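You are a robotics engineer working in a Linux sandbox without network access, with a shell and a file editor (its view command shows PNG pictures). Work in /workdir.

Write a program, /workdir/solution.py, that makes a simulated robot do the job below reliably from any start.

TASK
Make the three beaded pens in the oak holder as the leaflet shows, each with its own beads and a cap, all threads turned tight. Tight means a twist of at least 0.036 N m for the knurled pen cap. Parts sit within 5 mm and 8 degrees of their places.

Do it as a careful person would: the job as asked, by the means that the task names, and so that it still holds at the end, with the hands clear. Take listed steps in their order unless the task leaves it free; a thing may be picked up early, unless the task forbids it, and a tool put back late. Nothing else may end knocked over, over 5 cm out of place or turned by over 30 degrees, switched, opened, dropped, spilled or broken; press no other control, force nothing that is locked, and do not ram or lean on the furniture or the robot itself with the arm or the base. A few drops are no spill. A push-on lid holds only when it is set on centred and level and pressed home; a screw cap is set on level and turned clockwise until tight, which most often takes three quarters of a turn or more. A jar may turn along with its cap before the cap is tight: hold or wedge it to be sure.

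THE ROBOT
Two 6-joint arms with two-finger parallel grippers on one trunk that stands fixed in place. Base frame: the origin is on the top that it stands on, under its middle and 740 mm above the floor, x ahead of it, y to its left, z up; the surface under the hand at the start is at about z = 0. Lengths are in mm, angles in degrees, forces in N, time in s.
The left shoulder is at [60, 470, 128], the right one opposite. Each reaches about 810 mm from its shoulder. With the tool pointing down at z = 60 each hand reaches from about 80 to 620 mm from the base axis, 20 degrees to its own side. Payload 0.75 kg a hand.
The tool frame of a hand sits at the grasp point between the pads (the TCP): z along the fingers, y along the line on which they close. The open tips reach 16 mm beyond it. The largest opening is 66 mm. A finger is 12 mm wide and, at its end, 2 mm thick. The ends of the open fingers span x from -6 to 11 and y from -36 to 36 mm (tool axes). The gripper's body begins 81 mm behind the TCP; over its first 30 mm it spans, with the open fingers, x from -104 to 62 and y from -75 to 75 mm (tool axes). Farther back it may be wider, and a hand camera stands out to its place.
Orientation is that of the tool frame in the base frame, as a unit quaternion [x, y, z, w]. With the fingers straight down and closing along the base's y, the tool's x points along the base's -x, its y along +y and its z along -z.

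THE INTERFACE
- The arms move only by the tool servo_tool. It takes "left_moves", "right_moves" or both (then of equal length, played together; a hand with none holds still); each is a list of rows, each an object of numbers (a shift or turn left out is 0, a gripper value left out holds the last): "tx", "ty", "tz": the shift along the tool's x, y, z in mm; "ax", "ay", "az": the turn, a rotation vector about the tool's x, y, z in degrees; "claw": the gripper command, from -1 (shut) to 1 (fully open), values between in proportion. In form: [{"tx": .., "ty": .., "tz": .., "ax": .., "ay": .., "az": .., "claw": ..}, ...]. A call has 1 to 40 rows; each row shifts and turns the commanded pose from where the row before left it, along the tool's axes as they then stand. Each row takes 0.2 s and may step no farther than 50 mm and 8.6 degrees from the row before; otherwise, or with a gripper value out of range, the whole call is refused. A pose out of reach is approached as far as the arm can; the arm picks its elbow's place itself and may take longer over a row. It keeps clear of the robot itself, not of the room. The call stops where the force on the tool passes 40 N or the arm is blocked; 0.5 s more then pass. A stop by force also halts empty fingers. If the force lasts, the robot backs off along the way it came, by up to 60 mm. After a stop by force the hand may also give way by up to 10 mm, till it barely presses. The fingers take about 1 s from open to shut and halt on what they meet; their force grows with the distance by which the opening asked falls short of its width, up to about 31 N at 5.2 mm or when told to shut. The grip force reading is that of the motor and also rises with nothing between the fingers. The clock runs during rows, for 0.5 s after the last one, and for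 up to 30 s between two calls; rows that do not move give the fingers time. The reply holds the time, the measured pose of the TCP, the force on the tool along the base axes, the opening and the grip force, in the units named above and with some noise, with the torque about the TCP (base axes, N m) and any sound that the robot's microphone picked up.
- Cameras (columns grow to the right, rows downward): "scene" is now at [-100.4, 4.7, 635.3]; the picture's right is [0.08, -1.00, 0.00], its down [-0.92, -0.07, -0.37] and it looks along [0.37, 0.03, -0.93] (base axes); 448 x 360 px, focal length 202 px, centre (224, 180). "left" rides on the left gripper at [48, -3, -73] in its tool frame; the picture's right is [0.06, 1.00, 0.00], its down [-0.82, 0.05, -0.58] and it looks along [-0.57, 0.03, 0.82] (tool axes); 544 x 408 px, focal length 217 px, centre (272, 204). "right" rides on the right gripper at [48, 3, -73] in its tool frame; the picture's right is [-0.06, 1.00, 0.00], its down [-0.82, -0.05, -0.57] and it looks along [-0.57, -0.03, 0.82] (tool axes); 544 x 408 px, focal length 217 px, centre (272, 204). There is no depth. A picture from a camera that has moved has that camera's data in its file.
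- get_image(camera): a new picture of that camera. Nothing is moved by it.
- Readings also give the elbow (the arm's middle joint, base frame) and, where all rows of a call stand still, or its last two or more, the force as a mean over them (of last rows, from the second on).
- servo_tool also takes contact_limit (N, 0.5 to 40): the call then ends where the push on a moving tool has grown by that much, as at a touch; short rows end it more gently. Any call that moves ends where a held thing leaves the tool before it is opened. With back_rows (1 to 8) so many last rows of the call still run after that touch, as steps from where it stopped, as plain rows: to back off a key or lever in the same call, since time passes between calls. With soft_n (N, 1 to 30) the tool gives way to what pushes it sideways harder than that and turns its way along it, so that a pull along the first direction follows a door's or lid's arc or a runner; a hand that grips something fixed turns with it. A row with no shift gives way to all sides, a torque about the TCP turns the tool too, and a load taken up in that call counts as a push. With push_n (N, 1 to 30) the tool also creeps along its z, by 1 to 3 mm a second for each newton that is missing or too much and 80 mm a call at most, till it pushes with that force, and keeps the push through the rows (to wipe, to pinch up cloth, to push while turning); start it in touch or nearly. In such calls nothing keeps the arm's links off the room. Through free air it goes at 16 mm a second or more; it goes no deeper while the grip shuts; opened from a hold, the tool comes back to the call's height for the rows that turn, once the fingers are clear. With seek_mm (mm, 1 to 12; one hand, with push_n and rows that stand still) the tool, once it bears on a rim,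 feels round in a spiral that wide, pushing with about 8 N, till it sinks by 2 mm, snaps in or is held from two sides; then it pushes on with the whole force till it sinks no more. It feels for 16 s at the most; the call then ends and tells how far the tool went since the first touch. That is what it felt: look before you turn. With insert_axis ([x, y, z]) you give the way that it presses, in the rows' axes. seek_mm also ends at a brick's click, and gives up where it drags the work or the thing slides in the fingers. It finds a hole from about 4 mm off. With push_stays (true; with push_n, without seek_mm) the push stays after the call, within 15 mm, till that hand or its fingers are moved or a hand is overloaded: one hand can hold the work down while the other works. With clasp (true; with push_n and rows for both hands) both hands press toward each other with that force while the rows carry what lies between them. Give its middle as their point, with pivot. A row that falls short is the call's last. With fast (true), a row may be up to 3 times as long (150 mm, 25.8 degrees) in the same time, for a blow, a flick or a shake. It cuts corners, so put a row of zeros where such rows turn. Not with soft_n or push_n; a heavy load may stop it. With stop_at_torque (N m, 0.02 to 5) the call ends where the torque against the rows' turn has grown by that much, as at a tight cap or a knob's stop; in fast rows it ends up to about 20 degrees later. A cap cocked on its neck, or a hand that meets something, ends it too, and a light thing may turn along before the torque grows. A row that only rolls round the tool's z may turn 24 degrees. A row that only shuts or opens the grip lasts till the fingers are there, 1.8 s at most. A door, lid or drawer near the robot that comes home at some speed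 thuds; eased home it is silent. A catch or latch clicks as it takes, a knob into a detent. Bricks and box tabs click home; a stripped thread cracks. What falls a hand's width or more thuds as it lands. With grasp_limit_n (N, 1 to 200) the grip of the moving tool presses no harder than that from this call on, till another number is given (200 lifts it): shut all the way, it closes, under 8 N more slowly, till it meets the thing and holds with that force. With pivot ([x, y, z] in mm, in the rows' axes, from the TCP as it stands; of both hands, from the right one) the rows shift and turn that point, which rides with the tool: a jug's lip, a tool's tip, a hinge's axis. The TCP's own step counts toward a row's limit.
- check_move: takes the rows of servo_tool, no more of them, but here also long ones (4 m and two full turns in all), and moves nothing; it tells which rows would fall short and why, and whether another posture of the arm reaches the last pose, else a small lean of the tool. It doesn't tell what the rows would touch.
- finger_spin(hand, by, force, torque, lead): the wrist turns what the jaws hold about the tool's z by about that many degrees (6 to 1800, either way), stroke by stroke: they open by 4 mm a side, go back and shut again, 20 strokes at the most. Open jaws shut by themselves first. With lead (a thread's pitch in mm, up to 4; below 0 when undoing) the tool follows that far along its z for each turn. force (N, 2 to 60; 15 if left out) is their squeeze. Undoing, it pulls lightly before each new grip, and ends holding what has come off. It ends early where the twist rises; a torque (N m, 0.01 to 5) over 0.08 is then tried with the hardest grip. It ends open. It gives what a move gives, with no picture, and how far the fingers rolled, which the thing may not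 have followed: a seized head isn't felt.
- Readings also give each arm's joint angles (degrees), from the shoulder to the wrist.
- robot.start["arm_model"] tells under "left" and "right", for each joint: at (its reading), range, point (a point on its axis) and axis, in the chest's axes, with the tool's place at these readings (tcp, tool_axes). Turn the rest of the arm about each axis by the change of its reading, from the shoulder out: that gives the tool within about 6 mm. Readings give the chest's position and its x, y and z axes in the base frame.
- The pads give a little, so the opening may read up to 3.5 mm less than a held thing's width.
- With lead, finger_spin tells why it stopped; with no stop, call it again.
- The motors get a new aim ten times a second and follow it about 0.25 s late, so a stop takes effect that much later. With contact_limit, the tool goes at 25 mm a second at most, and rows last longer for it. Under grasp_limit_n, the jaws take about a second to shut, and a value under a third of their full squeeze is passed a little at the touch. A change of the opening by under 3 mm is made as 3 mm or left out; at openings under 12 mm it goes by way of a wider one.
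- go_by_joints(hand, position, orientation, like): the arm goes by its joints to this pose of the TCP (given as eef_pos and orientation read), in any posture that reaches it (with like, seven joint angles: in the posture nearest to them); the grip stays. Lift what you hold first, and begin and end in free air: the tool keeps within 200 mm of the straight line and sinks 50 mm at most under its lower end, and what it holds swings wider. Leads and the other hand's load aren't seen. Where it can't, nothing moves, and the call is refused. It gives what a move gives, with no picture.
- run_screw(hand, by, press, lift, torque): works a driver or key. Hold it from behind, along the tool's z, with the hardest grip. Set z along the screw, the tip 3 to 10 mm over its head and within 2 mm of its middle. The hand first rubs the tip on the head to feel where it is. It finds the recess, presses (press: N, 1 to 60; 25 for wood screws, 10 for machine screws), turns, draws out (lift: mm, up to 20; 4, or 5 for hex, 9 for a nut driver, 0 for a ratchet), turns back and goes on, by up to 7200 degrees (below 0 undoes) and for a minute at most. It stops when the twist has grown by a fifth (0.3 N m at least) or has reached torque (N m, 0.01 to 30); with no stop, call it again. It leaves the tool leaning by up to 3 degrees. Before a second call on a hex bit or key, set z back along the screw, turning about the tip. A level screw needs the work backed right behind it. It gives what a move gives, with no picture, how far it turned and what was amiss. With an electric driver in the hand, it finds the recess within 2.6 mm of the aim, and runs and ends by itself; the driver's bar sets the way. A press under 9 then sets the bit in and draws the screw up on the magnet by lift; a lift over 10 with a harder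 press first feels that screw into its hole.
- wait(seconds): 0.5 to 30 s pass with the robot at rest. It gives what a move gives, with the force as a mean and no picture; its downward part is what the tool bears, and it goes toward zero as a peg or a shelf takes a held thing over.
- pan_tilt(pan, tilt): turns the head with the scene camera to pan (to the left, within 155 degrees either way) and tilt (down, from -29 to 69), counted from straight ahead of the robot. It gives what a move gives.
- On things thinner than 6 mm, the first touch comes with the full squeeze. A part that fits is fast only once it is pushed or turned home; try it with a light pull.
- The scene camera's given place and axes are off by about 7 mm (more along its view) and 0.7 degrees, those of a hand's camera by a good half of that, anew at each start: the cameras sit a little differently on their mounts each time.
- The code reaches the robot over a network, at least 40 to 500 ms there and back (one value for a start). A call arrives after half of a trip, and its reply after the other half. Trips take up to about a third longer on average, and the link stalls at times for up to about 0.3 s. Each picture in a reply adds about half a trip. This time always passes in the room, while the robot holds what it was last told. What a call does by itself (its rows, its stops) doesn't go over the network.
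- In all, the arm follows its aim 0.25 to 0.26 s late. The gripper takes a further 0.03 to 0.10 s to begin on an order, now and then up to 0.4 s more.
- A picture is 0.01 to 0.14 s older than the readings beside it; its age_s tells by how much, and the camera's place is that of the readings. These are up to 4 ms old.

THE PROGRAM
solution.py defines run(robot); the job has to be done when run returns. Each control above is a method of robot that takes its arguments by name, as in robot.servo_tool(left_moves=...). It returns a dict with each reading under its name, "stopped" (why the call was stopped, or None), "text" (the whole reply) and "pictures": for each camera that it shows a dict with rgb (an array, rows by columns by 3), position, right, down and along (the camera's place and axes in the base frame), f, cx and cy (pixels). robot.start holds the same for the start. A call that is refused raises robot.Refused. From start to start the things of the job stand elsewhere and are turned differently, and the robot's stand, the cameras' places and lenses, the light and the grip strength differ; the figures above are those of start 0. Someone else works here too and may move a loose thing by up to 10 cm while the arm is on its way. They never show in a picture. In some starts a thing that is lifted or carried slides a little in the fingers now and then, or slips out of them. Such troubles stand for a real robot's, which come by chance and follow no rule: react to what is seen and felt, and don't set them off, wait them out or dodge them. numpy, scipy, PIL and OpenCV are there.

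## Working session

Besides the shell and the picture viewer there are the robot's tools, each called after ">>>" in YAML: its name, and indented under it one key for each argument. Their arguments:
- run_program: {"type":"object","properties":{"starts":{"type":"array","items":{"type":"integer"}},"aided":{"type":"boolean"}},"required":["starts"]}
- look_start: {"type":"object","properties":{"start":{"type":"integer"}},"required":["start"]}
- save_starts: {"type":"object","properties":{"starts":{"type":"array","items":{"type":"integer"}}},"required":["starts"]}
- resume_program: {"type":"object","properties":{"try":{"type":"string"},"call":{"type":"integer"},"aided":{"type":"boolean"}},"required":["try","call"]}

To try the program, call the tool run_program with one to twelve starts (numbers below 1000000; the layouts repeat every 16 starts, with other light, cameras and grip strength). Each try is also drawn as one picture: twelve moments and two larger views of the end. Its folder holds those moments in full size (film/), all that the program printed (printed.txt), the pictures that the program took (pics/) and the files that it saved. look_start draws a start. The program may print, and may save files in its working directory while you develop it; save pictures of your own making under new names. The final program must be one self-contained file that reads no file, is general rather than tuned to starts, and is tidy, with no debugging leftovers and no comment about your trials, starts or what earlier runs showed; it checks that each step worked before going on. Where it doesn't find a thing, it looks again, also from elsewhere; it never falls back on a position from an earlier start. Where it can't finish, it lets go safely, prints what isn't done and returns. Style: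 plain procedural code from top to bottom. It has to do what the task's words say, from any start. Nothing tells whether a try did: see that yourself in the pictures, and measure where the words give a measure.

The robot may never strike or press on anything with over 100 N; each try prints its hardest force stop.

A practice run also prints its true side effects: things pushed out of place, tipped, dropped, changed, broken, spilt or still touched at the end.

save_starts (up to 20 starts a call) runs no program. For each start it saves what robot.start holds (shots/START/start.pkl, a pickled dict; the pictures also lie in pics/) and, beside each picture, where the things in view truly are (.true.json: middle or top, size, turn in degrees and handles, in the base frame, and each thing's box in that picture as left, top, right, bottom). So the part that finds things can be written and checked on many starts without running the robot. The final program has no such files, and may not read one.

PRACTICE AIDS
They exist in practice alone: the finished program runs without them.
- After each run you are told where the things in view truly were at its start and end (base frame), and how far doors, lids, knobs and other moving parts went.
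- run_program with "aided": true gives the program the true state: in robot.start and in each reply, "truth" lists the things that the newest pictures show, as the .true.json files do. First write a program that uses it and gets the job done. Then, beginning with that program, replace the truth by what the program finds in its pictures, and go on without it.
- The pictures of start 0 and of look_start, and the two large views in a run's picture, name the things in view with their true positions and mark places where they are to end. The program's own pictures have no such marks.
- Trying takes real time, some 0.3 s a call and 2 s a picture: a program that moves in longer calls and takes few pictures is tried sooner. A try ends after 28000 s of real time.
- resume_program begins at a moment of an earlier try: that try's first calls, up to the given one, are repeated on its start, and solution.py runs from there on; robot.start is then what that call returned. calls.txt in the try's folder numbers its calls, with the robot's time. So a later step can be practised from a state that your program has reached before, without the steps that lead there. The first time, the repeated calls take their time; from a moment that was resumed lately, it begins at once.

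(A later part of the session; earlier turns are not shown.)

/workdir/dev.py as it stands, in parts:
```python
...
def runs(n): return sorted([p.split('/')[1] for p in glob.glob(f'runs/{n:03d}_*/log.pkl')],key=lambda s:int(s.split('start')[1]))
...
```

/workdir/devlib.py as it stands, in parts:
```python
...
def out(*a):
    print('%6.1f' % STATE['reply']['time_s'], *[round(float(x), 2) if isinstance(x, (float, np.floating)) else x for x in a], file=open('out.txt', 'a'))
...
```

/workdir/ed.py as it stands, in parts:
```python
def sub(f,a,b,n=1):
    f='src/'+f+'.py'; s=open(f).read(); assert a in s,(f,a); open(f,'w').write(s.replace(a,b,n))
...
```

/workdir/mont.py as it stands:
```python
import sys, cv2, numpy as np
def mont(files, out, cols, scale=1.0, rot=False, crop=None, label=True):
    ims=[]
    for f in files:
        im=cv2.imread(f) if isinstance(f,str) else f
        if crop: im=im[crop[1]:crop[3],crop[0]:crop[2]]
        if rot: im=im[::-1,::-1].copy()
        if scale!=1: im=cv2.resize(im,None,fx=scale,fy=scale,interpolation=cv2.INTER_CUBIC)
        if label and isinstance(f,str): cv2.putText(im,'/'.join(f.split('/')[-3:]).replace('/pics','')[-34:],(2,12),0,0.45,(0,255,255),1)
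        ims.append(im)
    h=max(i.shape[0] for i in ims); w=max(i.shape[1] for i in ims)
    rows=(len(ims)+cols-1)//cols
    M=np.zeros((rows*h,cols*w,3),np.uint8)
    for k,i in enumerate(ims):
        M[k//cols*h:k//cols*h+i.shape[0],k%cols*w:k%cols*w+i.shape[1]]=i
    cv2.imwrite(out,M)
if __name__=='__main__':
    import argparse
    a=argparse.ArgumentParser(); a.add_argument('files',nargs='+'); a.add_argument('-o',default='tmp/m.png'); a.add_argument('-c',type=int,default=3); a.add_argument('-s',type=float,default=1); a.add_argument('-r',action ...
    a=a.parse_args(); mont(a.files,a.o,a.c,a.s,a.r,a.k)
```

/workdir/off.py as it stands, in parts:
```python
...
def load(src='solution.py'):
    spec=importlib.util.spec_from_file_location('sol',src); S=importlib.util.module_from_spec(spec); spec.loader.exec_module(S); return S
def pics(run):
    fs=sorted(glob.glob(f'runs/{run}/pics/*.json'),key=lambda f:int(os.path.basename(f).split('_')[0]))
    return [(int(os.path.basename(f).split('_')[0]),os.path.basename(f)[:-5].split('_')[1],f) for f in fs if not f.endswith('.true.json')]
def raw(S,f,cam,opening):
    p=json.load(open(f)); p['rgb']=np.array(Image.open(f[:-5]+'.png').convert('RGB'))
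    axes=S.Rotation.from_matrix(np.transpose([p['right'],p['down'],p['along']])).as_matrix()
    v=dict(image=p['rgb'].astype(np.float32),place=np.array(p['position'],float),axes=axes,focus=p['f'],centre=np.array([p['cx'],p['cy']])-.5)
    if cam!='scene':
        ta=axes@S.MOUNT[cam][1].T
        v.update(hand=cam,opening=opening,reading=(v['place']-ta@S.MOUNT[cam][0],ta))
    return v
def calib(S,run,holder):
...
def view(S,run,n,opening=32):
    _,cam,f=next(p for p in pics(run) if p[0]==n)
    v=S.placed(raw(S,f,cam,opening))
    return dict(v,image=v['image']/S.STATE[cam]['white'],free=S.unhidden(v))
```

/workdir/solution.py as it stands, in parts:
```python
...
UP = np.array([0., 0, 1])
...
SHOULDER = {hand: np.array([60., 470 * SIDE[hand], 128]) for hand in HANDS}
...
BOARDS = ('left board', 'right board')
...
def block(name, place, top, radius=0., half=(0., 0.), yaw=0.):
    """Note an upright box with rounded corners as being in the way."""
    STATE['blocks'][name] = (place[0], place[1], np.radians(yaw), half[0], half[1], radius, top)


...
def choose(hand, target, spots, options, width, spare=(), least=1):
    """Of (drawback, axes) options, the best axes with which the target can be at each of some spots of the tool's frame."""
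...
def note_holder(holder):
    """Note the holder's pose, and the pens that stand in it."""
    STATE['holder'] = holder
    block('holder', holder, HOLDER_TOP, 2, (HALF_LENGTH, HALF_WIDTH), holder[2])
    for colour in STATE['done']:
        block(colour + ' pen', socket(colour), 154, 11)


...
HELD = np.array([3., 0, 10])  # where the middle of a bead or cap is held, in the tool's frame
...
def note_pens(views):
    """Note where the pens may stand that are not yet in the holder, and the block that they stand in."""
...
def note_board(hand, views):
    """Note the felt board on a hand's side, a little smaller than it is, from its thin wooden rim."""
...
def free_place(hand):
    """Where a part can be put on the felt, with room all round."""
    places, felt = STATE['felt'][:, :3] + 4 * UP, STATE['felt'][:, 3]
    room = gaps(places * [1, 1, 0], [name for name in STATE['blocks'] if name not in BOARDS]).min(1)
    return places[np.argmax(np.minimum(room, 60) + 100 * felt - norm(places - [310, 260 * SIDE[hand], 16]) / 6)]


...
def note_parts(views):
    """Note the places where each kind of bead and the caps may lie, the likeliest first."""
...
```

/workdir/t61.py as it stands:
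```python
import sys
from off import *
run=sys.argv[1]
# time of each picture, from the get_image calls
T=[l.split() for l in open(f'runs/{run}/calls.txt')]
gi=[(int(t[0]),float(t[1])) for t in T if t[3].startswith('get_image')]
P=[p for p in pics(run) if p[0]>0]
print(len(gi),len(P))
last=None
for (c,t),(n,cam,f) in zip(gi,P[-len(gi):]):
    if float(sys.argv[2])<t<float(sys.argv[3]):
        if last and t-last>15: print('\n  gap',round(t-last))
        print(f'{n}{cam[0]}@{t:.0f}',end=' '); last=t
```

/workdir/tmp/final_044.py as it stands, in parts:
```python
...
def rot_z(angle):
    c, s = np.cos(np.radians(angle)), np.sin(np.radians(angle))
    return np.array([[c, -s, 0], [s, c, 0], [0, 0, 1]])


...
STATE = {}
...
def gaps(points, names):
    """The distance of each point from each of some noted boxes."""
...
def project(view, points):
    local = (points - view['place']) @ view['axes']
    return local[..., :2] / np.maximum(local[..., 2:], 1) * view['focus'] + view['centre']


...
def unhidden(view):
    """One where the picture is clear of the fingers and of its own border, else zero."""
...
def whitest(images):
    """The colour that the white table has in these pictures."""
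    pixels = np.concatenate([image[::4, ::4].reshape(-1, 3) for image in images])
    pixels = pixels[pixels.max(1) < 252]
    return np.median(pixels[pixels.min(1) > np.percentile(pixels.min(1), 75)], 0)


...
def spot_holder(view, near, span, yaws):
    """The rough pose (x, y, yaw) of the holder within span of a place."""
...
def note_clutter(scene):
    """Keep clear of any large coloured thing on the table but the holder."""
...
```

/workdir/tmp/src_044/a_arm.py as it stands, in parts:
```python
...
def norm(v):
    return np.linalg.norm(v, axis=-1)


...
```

View /workdir/runs/044_start60/film.png

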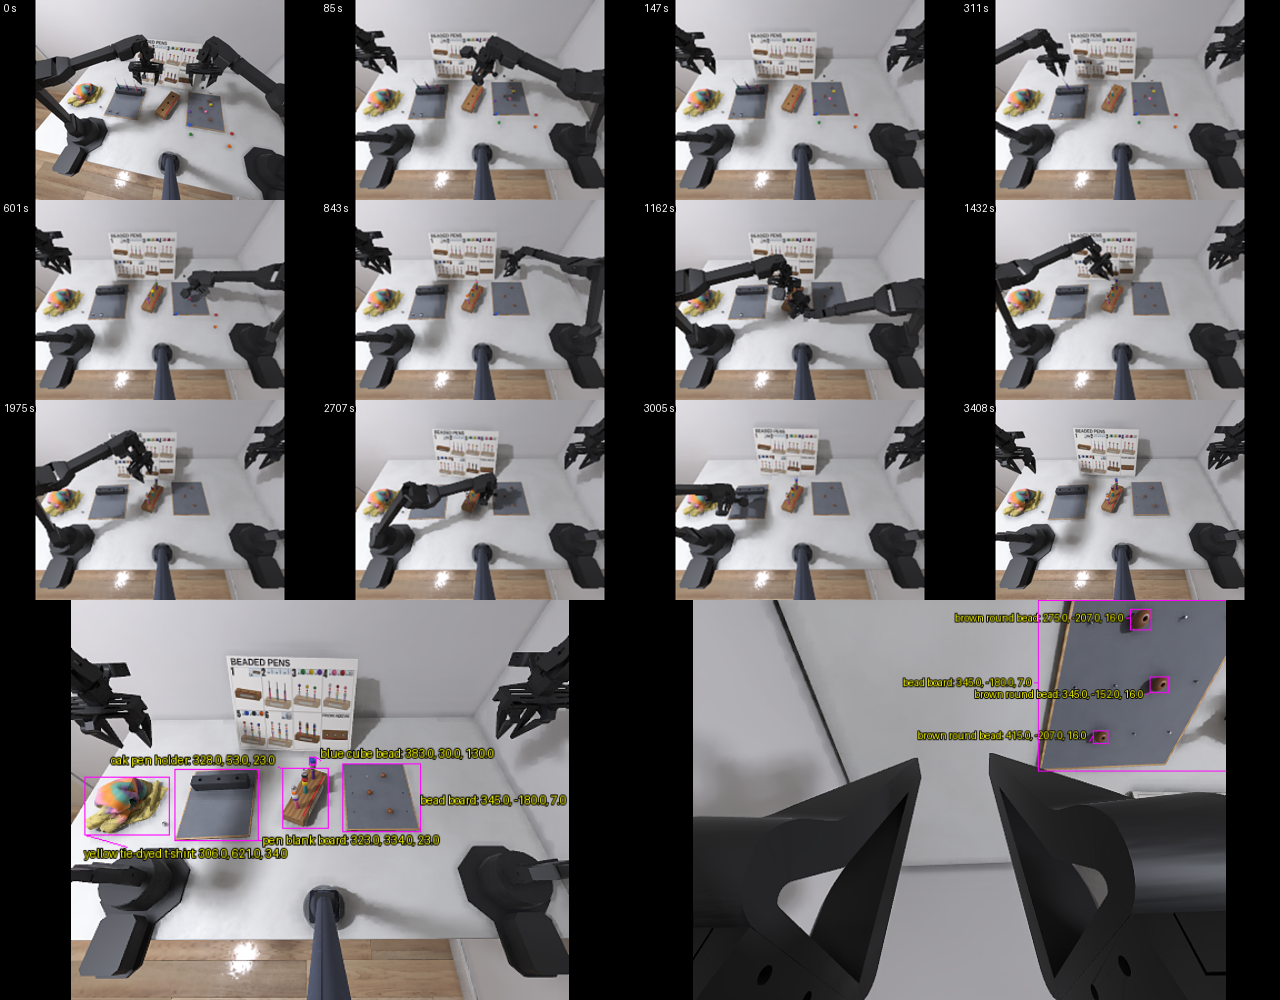

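```bash
cd /workdir && cat > t73.py <<'E'
import off,numpy as np,sys,cv2,glob
np.set_printoptions(precision=1,suppress=True,linewidth=200)
S=off.load('tmp/final_044.py')
ims=[]
for run,h in (('044_start60',[327,53,-23]),('037_start44',[327,53,-23]),('035_start28',[327,53,-23]),('033_start12',[327,53,-23])):
    if not glob.glob('runs/'+run): print('no',run); continue
    S.STATE.update(blocks={},holder=np.array(h,float))
    n,cam,f=[p for p in off.pics(run) if p[1]=='scene' and p[0]>0][-1 if False else 1]
    v=off.raw(S,f,cam,66); v=dict(v,image=v['image']/S.whitest([v['image']]),free=S.unhidden(v))
    S.note_clutter(v); print(run,n,{k:np.array(b) for k,b in S.STATE['blocks'].items()}, S.gaps(np.array([[245,481,8.]]),list(S.STATE['blocks'])))
    im=cv2.imread(f[:-5]+'.png')
    for k,b in S.STATE['blocks'].items():
        c=np.array([[-1,-1],[1,-1],[1,1],[-1,1]])*(np.array(b[3:5])+b[5]); c=np.c_[c,np.zeros(4)]@S.rot_z(np.degrees(b[2])).T+[b[0],b[1],15]
        cv2.polylines(im,[S.project(v,c).round().astype(np.int32)],True,(0,0,255))
    ims.append(im[100:260,0:200])
from mont import mont
mont(ims,'tmp/m.png',4,2)
E
python t73.py; P=runs/044_start60/pics; python mont.py $P/{906,912}_left.png -c 2 -s 1 -r -o tmp/m2.png
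```

```text
Traceback (most recent call last):
  File "/workdir/t73.py", line 8, in <module>
    n,cam,f=[p for p in off.pics(run) if p[1]=='scene' and p[0]>0][-1 if False else 1]
            ~~~~~~~~~~~~~~~~~~~~~~~~~~~~~~~~~~~~~~~~~~~~~~~~~~~~~~^^^^^^^^^^^^^^^^^^^^
IndexError: list index out of range
```

View /workdir/tmp/m.png

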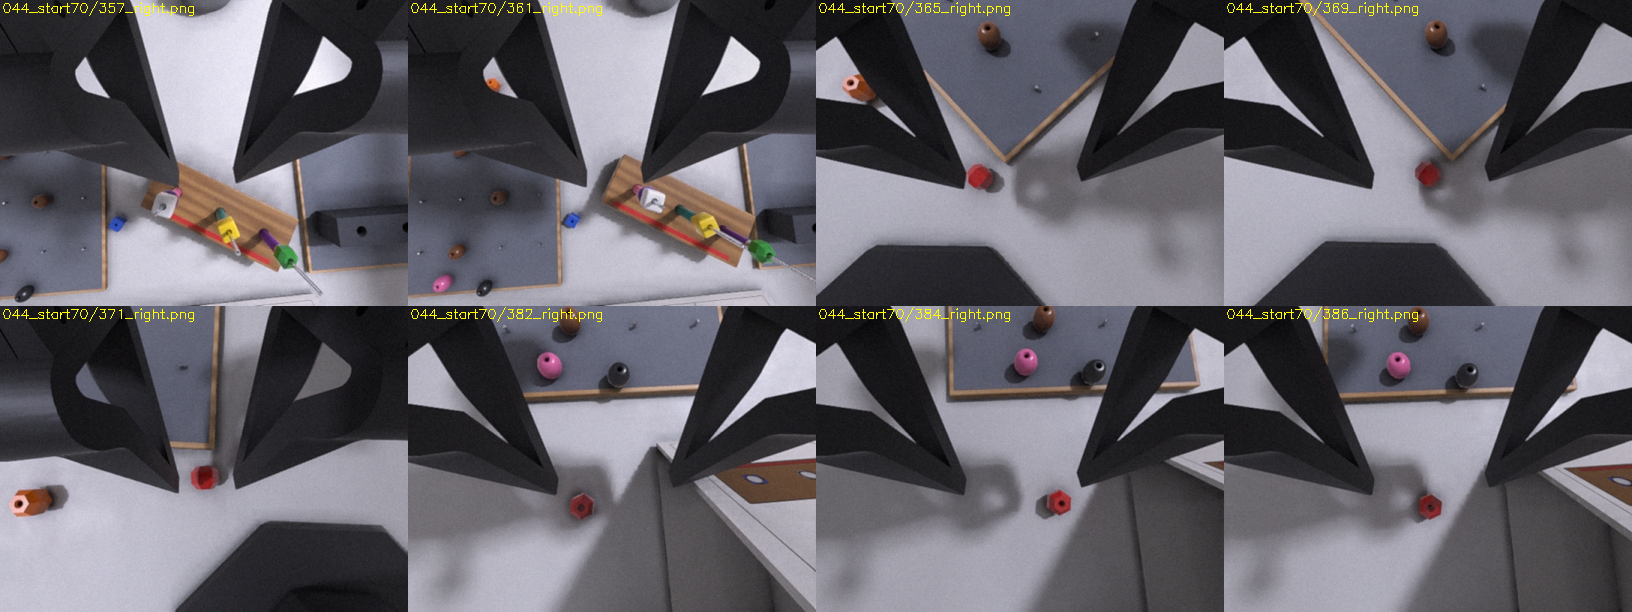

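View /workdir/tmp/m2.png

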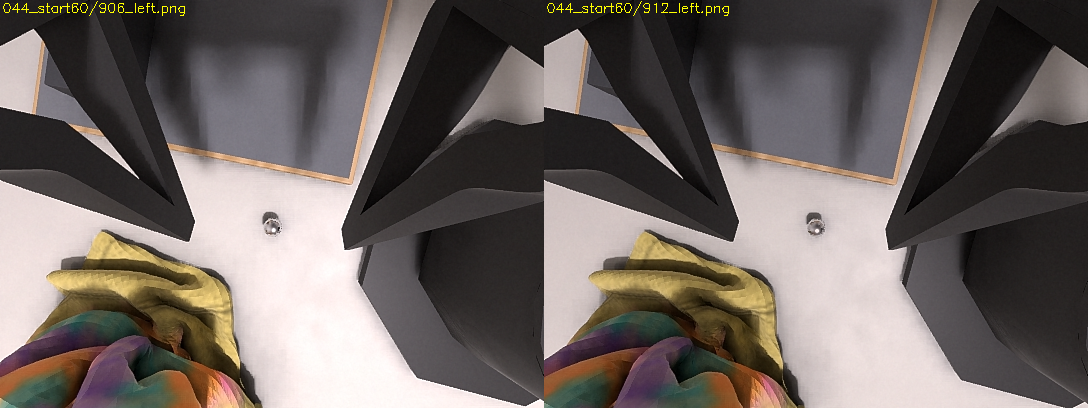

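```bash
cd /workdir && sed -i 's/\[-1 if False else 1\]/[-1]/' t73.py && python t73.py; grep -h -A3 "examine cap \[ *24[0-9.]* *4[78]" runs/03*/out.txt | cut -c1-170 | head -20
```

```text
044_start60 8 {'clutter 3': array([282.6, 602.8,   0.3,  59.9,  88.4,  20. ,  95. ])} [[1.2]]
037_start44 7 {'clutter 2': array([300.8, 612.7,   0.4,  48.9,  80.3,  20. ,  95. ])} [[35.9]]
no 035_start28
033_start12 8 {'clutter 4': array([305.9, 609.1,   0.3,  56.1,  83.6,  20. ,  95. ])} [[26.4]]
 900.7 examine cap [245.1 480.6  11.4] clear 0.76 colour 0.99 [-0.53 -0.22  0.82] 0.22 [0. 0. 1.] ('err', array([-0.58,  0.58,  3.4 ]), 0)
 900.7    on table 3.4
 908.3 hover [-0.3 -1.3  0. ] 0.77 1.0 grip [  0.  104.8  29. ]
 914.4 arrive 3 [0.54 0.24 0.66]
--
 938.0 examine cap [244.7 480.4  11.4] clear 0.87 colour 1.0 [0.46 0.45 0.77] 0.24 [0. 0. 1.] ('err', array([-1.82, -0.69,  3.4 ]), 0)
 938.0    on table 3.4
 940.7 hover [ 0.7 -1.   0. ] 0.84 1.0 grip [  0.  107.6  29. ]
 942.9 arrive 1 [ 0.76 -0.08  0.4 ]
--
1064.3 examine cap [245.25 480.1   10.2 ] clear 0.95 colour 1.0 [-0.56 -0.14  0.82] 0.34 [0. 0. 1.] ('err', array([-2.18, -0.71,  2.2 ]), 0)
1064.3    on table 2.2
1066.7 hover [ 0.4 -0.6  0. ] 0.77 1.0 grip [  0.  107.8  29. ]
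1070.5 arrive 2 [-0.99 -0.24  0.39]
```

View /workdir/tmp/m.png

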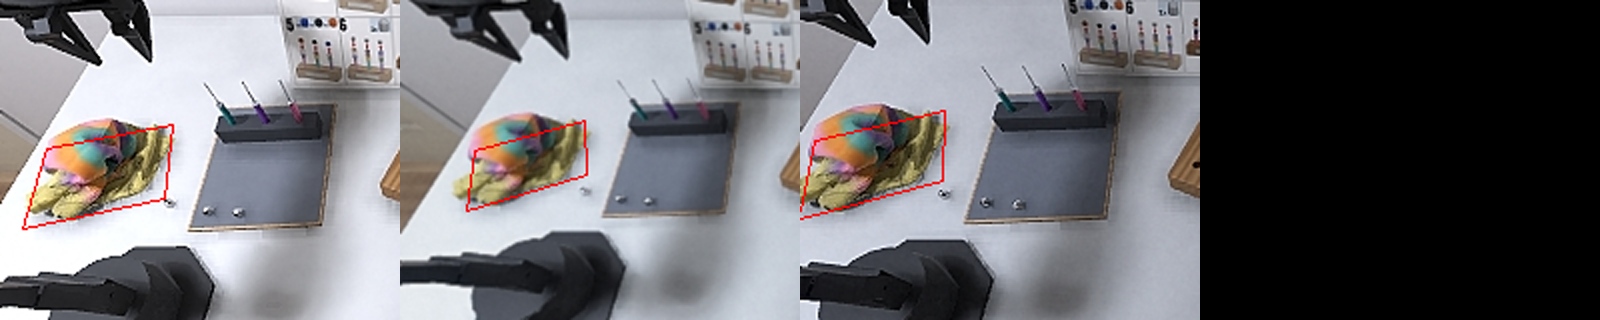

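```bash
cd /workdir && python t61.py 044_start60 2045 2215 | cut -c1-1200; echo; grep -c . runs/044_start60/calls.txt; P=runs/044_start60/pics; python mont.py $P/{949,956}_left.png $P/{1082,1089,1096,1098}_left.png -c 3 -s .9 -r 2>&1 | tail -1
```

```text
582 582
1067l@2046 1069l@2048 1071l@2054 1073l@2056 1075l@2057 1078l@2071 1080l@2073 1082l@2075 1086l@2085 1088l@2087 1090l@2089 1094r@2100 1096r@2103 1098r@2105 1102l@2118 1104l@2120 1106l@2122 
  gap 15
1110r@2137 1112r@2139 1114r@2141 1117r@2149 1119r@2152 1121r@2154 
  gap 20
1126l@2174 1128l@2176 1130l@2178 1132l@2181 1142l@2196 1144l@2198 1146l@2200 1150l@2214 

1718
TypeError: 'NoneType' object is not subscriptable
```

```bash
cd /workdir && P=runs/044_start60/pics; python mont.py $P/{949,956,1082,1090,1130,1132}_left.png $P/{1098,1121}_right.png -c 4 -s .7 -r 2>&1 | tail -1
```

```text
(no output)
```

View /workdir/tmp/m.png

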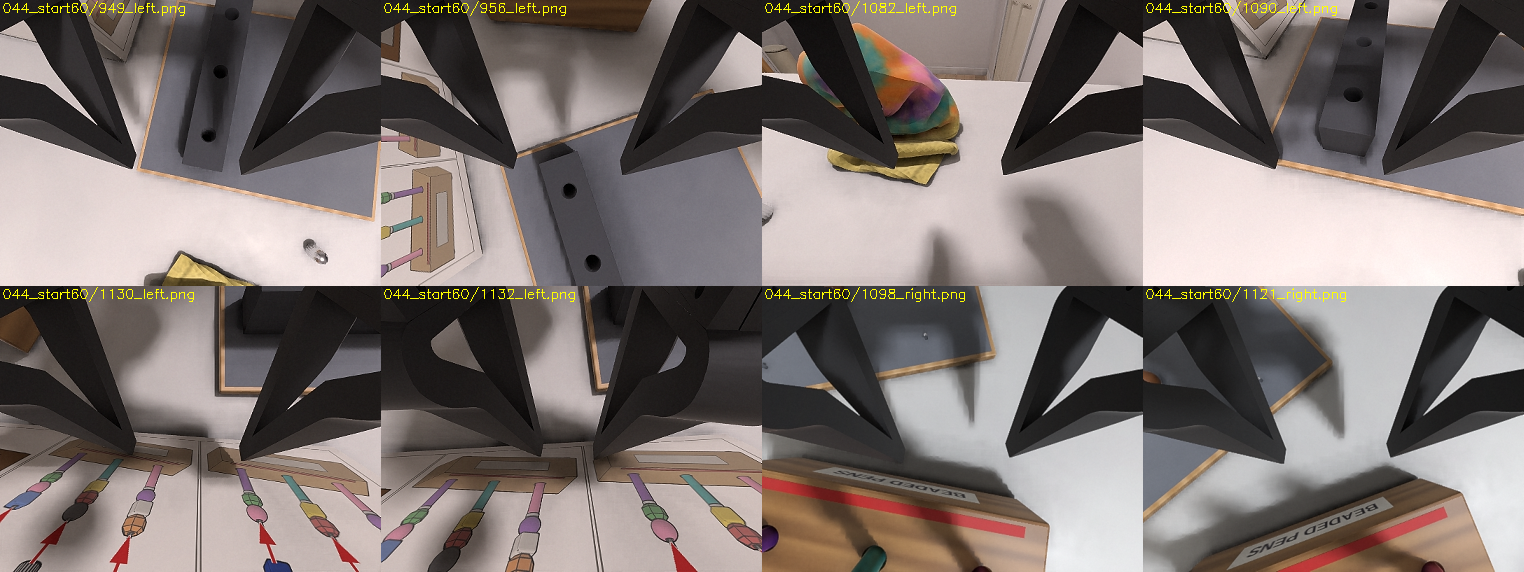

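```bash
cd /workdir; cat runs/03[3567]_*/out.txt runs/04[23]_*/out.txt | grep -E " board (left|right) " | awk '{print $4}' | sort -n | head -5 | tr '\n' ' '; echo; cat > t74.py <<'E'
import re,collections,numpy as np
from dev import runs
np.set_printoptions(precision=0,suppress=True,linewidth=200)
D=collections.defaultdict(list)
for n in (33,35,36,37,42,43):
  for run in runs(n):
    lay=int(run.split('start')[1])%16; seen=set(); prev=None
    for l in open(f'runs/{run}/out.txt'):
        m=re.search(r'examine (\w+) \[(.*?)\] clear (\S+) colour (\S+) .*err\', array\(\[(.*?)\]',l)
        if m and m[1]!='cap' and m[1] not in seen and np.abs([float(x) for x in m[5].split(',')]).max()<8:
            seen.add(m[1]); D[lay,m[1]].append((np.array([float(x) for x in m[2].split()]),run))
for k,v in sorted(D.items()):
    med=np.median([p for p,_ in v],0)
    for p,run in v:
        if len(v)>2 and np.linalg.norm(p-med)>22: print(run[4:],k[1],med[:2],'->',p[:2],end='; ')
E
python t74.py; grep -n "def free_place" -A8 src/e_survey.py; grep -n "def pick" -A8 src/f_pick.py; grep -n "def note_clutter" -A12 src/c_see.py | tail -5
```

```text
0.39 0.42 0.43 0.43 0.44 
start16 blue [ 262. -126.] -> [ 242. -181.]; start32 purple [ 322. -269.] -> [ 361. -227.]; start18 purple [ 348. -150.] -> [412. -98.]; start4 black [ 512. -136.] -> [ 508. -212.]; start20 green [ 228. -229.] -> [ 311. -212.]; start100 pink [ 325. -311.] -> [ 337. -250.]; start37 black [ 378. -295.] -> [ 399. -361.]; start37 blue [ 467. -306.] -> [ 434. -351.]; start53 orange [ 239. -365.] -> [ 246. -267.]; start6 black [ 461. -273.] -> [ 450. -347.]; start38 orange [ 171. -266.] -> [ 174. -329.]; start6 pink [ 452. -327.] -> [ 432. -379.]; start8 green [ 164. -268.] -> [  77. -244.]; start24 white [ 389. -254.] -> [ 388.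 -173.]; start105 green [ 275. -473.] -> [ 320. -520.]; start26 green [ 181. -124.] -> [ 233. -182.]; start46 purple [ 473. -291.] -> [ 448. -240.]; start110 red [ 155. -294.] -> [ 185. -239.]; start31 black [501. -96.] -> [ 501. -155.]; start111 yellow [ 451. -279.] -> [ 434. -243.]; 92:def free_place(hand):
93-    """Where a part can be put on the felt, with room all round."""
94-    places, felt = STATE['felt'][:, :3] + 4 * UP, STATE['felt'][:, 3]
95-    room = gaps(places * [1, 1, 0], [name for name in STATE['blocks'] if name not in BOARDS]).min(1)
96-    return places[np.argmax(np.minimum(room, 60) + 100 * felt - norm(places - [310, 260 * SIDE[hand], 16]) / 6)]
97-
98-
99-def failures(place):
100-    """The yaws of the hand with which grips have failed at a place."""
137:def pick(hand, part, grips, rough=False):
138-    """Take a part with the best of some (drawback, yaw, lean) grips, and return that grip. A rough one needs less room."""
139-    centre = part['centre']
140-    unnote_parts(centre, 14)
141-    tried = np.array(failures(centre))
142-    options = [(drawback + crowding(part, yaw) + 8 * (np.abs(wrap(2 * (yaw - tried))) < 40).sum(), grip_axes(yaw, lean))
143-               for drawback, yaw, lean in grips]
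144-    axes = choose(hand, centre, [HELD, HELD + [-8, 0, 25]], options, 32, [part['floor']] + [hand + ' shoulder'] * rough)
145-    grip = next(grip for grip, option in zip(grips, options) if option[1] is axes)
366-        if min(size) > 50 and norm(place - STATE['holder'][:2]) > 90:
367-            block('clutter %d' % label, place, 95, 20, np.divide(size, 2) - 20, yaw)
368-
369-
370-def calibrate():
```

```bash
cd /workdir && cat > t75.py <<'E'
import off,numpy as np,glob,json,re,collections
np.set_printoptions(precision=0,suppress=True,linewidth=200)
S=off.load('tmp/final_044.py')
caps=collections.defaultdict(list); H={}
for run in glob.glob('runs/03[3567]_*')+glob.glob('runs/04[23]_*'):
    lay=int(run.split('start')[1])%16
    for l in open(run+'/out.txt'):
        m=re.search(r'examine cap \[(.*?)\] .*err\', array\(\[(.*?)\]',l)
        if m and np.abs([float(x) for x in m[2].split(',')]).max()<8: caps[lay].append([float(x) for x in m[1].split()])
R=collections.defaultdict(list)
for run in sorted(glob.glob('runs/03[35678]_*')+glob.glob('runs/04[234]_*')):
    run=run[5:]; lay=int(run.split('start')[1])%16
    n,cam,f=[p for p in off.pics(run) if p[1]=='scene' and p[0]>0][-1]
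    v=off.raw(S,f,cam,66); v=dict(v,image=v['image']/S.whitest([v['image']]),free=S.unhidden(v))
    S.STATE.update(blocks={},holder=S.spot_holder(v,[330,0],210,np.arange(0,180,15)))
    S.note_clutter(v)
    R[lay].append(round(S.gaps(np.array(caps[lay]),list(S.STATE['blocks'])).min()) if S.STATE['blocks'] else None)
for k in sorted(R): print(k,R[k])
E
python t75.py
```

```text
0 [75, 85, 69, 72, 46, 55]
1 [151, 129, 151, 123, 126]
2 [179, 178, 189, 184, 180, 160]
3 [145, 121, 141, 141, 148, 149]
4 [164, 162, 167, 155, 147, 161]
5 [172, 152, 152, 146, 153, 152, 149, 152, 162]
6 [83, 82, 67, 88, 85, 79]
7 [145, 158, 162, 144, 154]
8 [102, 112, 113, 117, 134]
9 [182, 185, 180, 185, 187]
10 [66, 65, 68, 67, 65, 68, 52, 66, 74]
11 [213, 210, 205, 191]
12 [27, 40, 36, 2]
13 [115, 110, 138, 127]
14 [86, 93, 87, 98]
15 [62, 71, 92, 67]
```

```bash
cd /workdir && python - <<'E'
from ed import sub
sub('e_survey', '''    """Where a part can be put on the felt, with room all round."""
    places, felt = STATE['felt'][:, :3] + 4 * UP, STATE['felt'][:, 3]
''', '''    """Where a part can be put on the felt, with room all round. Off the boards, what looks like felt is a shadow."""
    places, felt = STATE['felt'][:, :3] + 4 * UP, STATE['felt'][:, 3]
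    boards = [name for name in STATE['blocks'] if name in BOARDS]
    if boards:
        felt = felt - 2 * (gaps(places - 50 * UP, boards).min(1) > -20)
''')
sub('f_pick', '''    axes = choose(hand, centre, [HELD, HELD + [-8, 0, 25]], options, 32, [part['floor']] + [hand + ' shoulder'] * rough)
''', '''    oversize = [name for name in STATE['blocks'] if 'clutter' in name or 'shoulder' in name]
    axes = choose(hand, centre, [HELD, HELD + [-8, 0, 25]], options, 32, [part['floor']] + oversize * rough)
''')
E
python build.py dev exp.py; grep -n "def pick" -A14 src/f_pick.py | cut -c1-150; cat > t76.py <<'E'
"""free_place on the survey pictures of final runs, old against new"""
import off,numpy as np,sys,subprocess
np.set_printoptions(precision=0,suppress=True,linewidth=200)
for src in ('tmp/final_044.py','tmp/final_try.py'):
  S=off.load(src)
  for run,h in (('044_start70',[370,-7,61]),('044_start60',[327,53,-23])):
    off.calib(S,run,h); S.note_holder(S.STATE['holder'])
    for hand in S.HANDS:
        S.block(hand+' shoulder',S.SHOULDER[hand],190,114); S.block(hand+' foot',S.SHOULDER[hand],190,104)
    P=[p for p in off.pics(run) if p[0]>0 and p[1]!='scene'][18:34]
    vs=[off.view(S,run,n,66) for n,_,_ in P]
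    vs=[v for v in vs if v['place'][2]>200]
    for hand in S.HANDS: S.note_board(hand,vs)
    S.note_pens(vs); S.note_parts(vs)
    print(src,run,len(vs),[S.free_place(hand) for hand in S.HANDS],[np.array(S.STATE['blocks'][b][:2]) for b in S.BOARDS])
E
cp solution.py tmp/dev_keep.py; python build.py final; cp solution.py tmp/final_try.py; cp tmp/dev_keep.py solution.py; python t76.py
```

```text
137:def pick(hand, part, grips, rough=False):
138-    """Take a part with the best of some (drawback, yaw, lean) grips, and return that grip. A rough one needs less room."""
139-    centre = part['centre']
140-    unnote_parts(centre, 14)
141-    tried = np.array(failures(centre))
142-    options = [(drawback + crowding(part, yaw) + 8 * (np.abs(wrap(2 * (yaw - tried))) < 40).sum(), grip_axes(yaw, lean))
143-               for drawback, yaw, lean in grips]
144-    oversize = [name for name in STATE['blocks'] if 'clutter' in name or 'shoulder' in name]
145-    axes = choose(hand, centre, [HELD, HELD + [-8, 0, 25]], options, 32, [part['floor']] + oversize * rough)
146-    grip = next(grip for grip, option in zip(grips, options) if option[1] is axes)
147-    STATE['failed'].append((centre, grip[1]))
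148-    tag('hover ' + part['kind'])  #DEV
149-    view = look_at(hand, centre, axes, spot_at(grip[2], 25), 32)
150-    again = fit_part([view], part['kind'], centre, 3, [centre[2]], [part['axes']])
151-    out('hover', again['centre'] - centre, again['clear'], again['colour'], 'grip', np.array(grip))  #DEV
tmp/final_044.py 044_start70 16 [array([255., 235.,  16.]), array([ 545., -305.,   16.])] [array([342., 230.]), array([ 345., -279.])]
calib [324.  47. -24.] 0.42 124
tmp/final_044.py 044_start60 16 [array([225., 240.,  16.]), array([ 280., -270.,   16.])] [array([325., 328.]), array([ 339., -186.])]
tmp/final_try.py 044_start70 16 [array([255., 235.,  16.]), array([ 335., -310.,   16.])] [array([342., 230.]), array([ 345., -279.])]
tmp/final_try.py 044_start60 16 [array([225., 240.,  16.]), array([ 280., -270.,   16.])] [array([325., 328.]), array([ 339., -186.])]
```

```bash
cd /workdir; cat > t77.py <<'E'
import sys,re
for run in sys.argv[1:]:
    T=[l.split() for l in open(f'runs/{run}/calls.txt')]
    T=[(float(t[1]),t[3][:9],' '.join(t[3:])) for t in T if t[0].isdigit()]
    s='';last=0;n=0
    for t,c,a in T:
        if c=='get_image':
            if t-last>45: s+=f' [{last:.0f}+{t-last:.0f}s {n}]'
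            last=t;n=0
        else: n+=1
    print(run,s)
E
python t77.py 044_start{61,68,64,62,74}; sed -n 700,703p runs/044_start61/calls.txt | cut -c1-200
```

```text
044_start61  [1310+404s 150] [1859+116s 43] [2112+334s 123] [2591+65s 23] [2805+312s 124]
044_start68  [1197+49s 21] [1322+379s 139] [1844+314s 108] [2300+105s 35] [2560+204s 67]
044_start64  [1102+246s 93] [1456+246s 93] [1818+244s 94] [2193+64s 22]
044_start62  [890+211s 74] [1211+225s 82] [1549+225s 80]
044_start74  [632+46s 19] [1396+244s 83] [1779+226s 74] [2138+271s 92]
700 1274.5 s servo_tool
701 1274.8 s get_image
702 1276.2 s servo_tool
703 1276.4 s get_image
```

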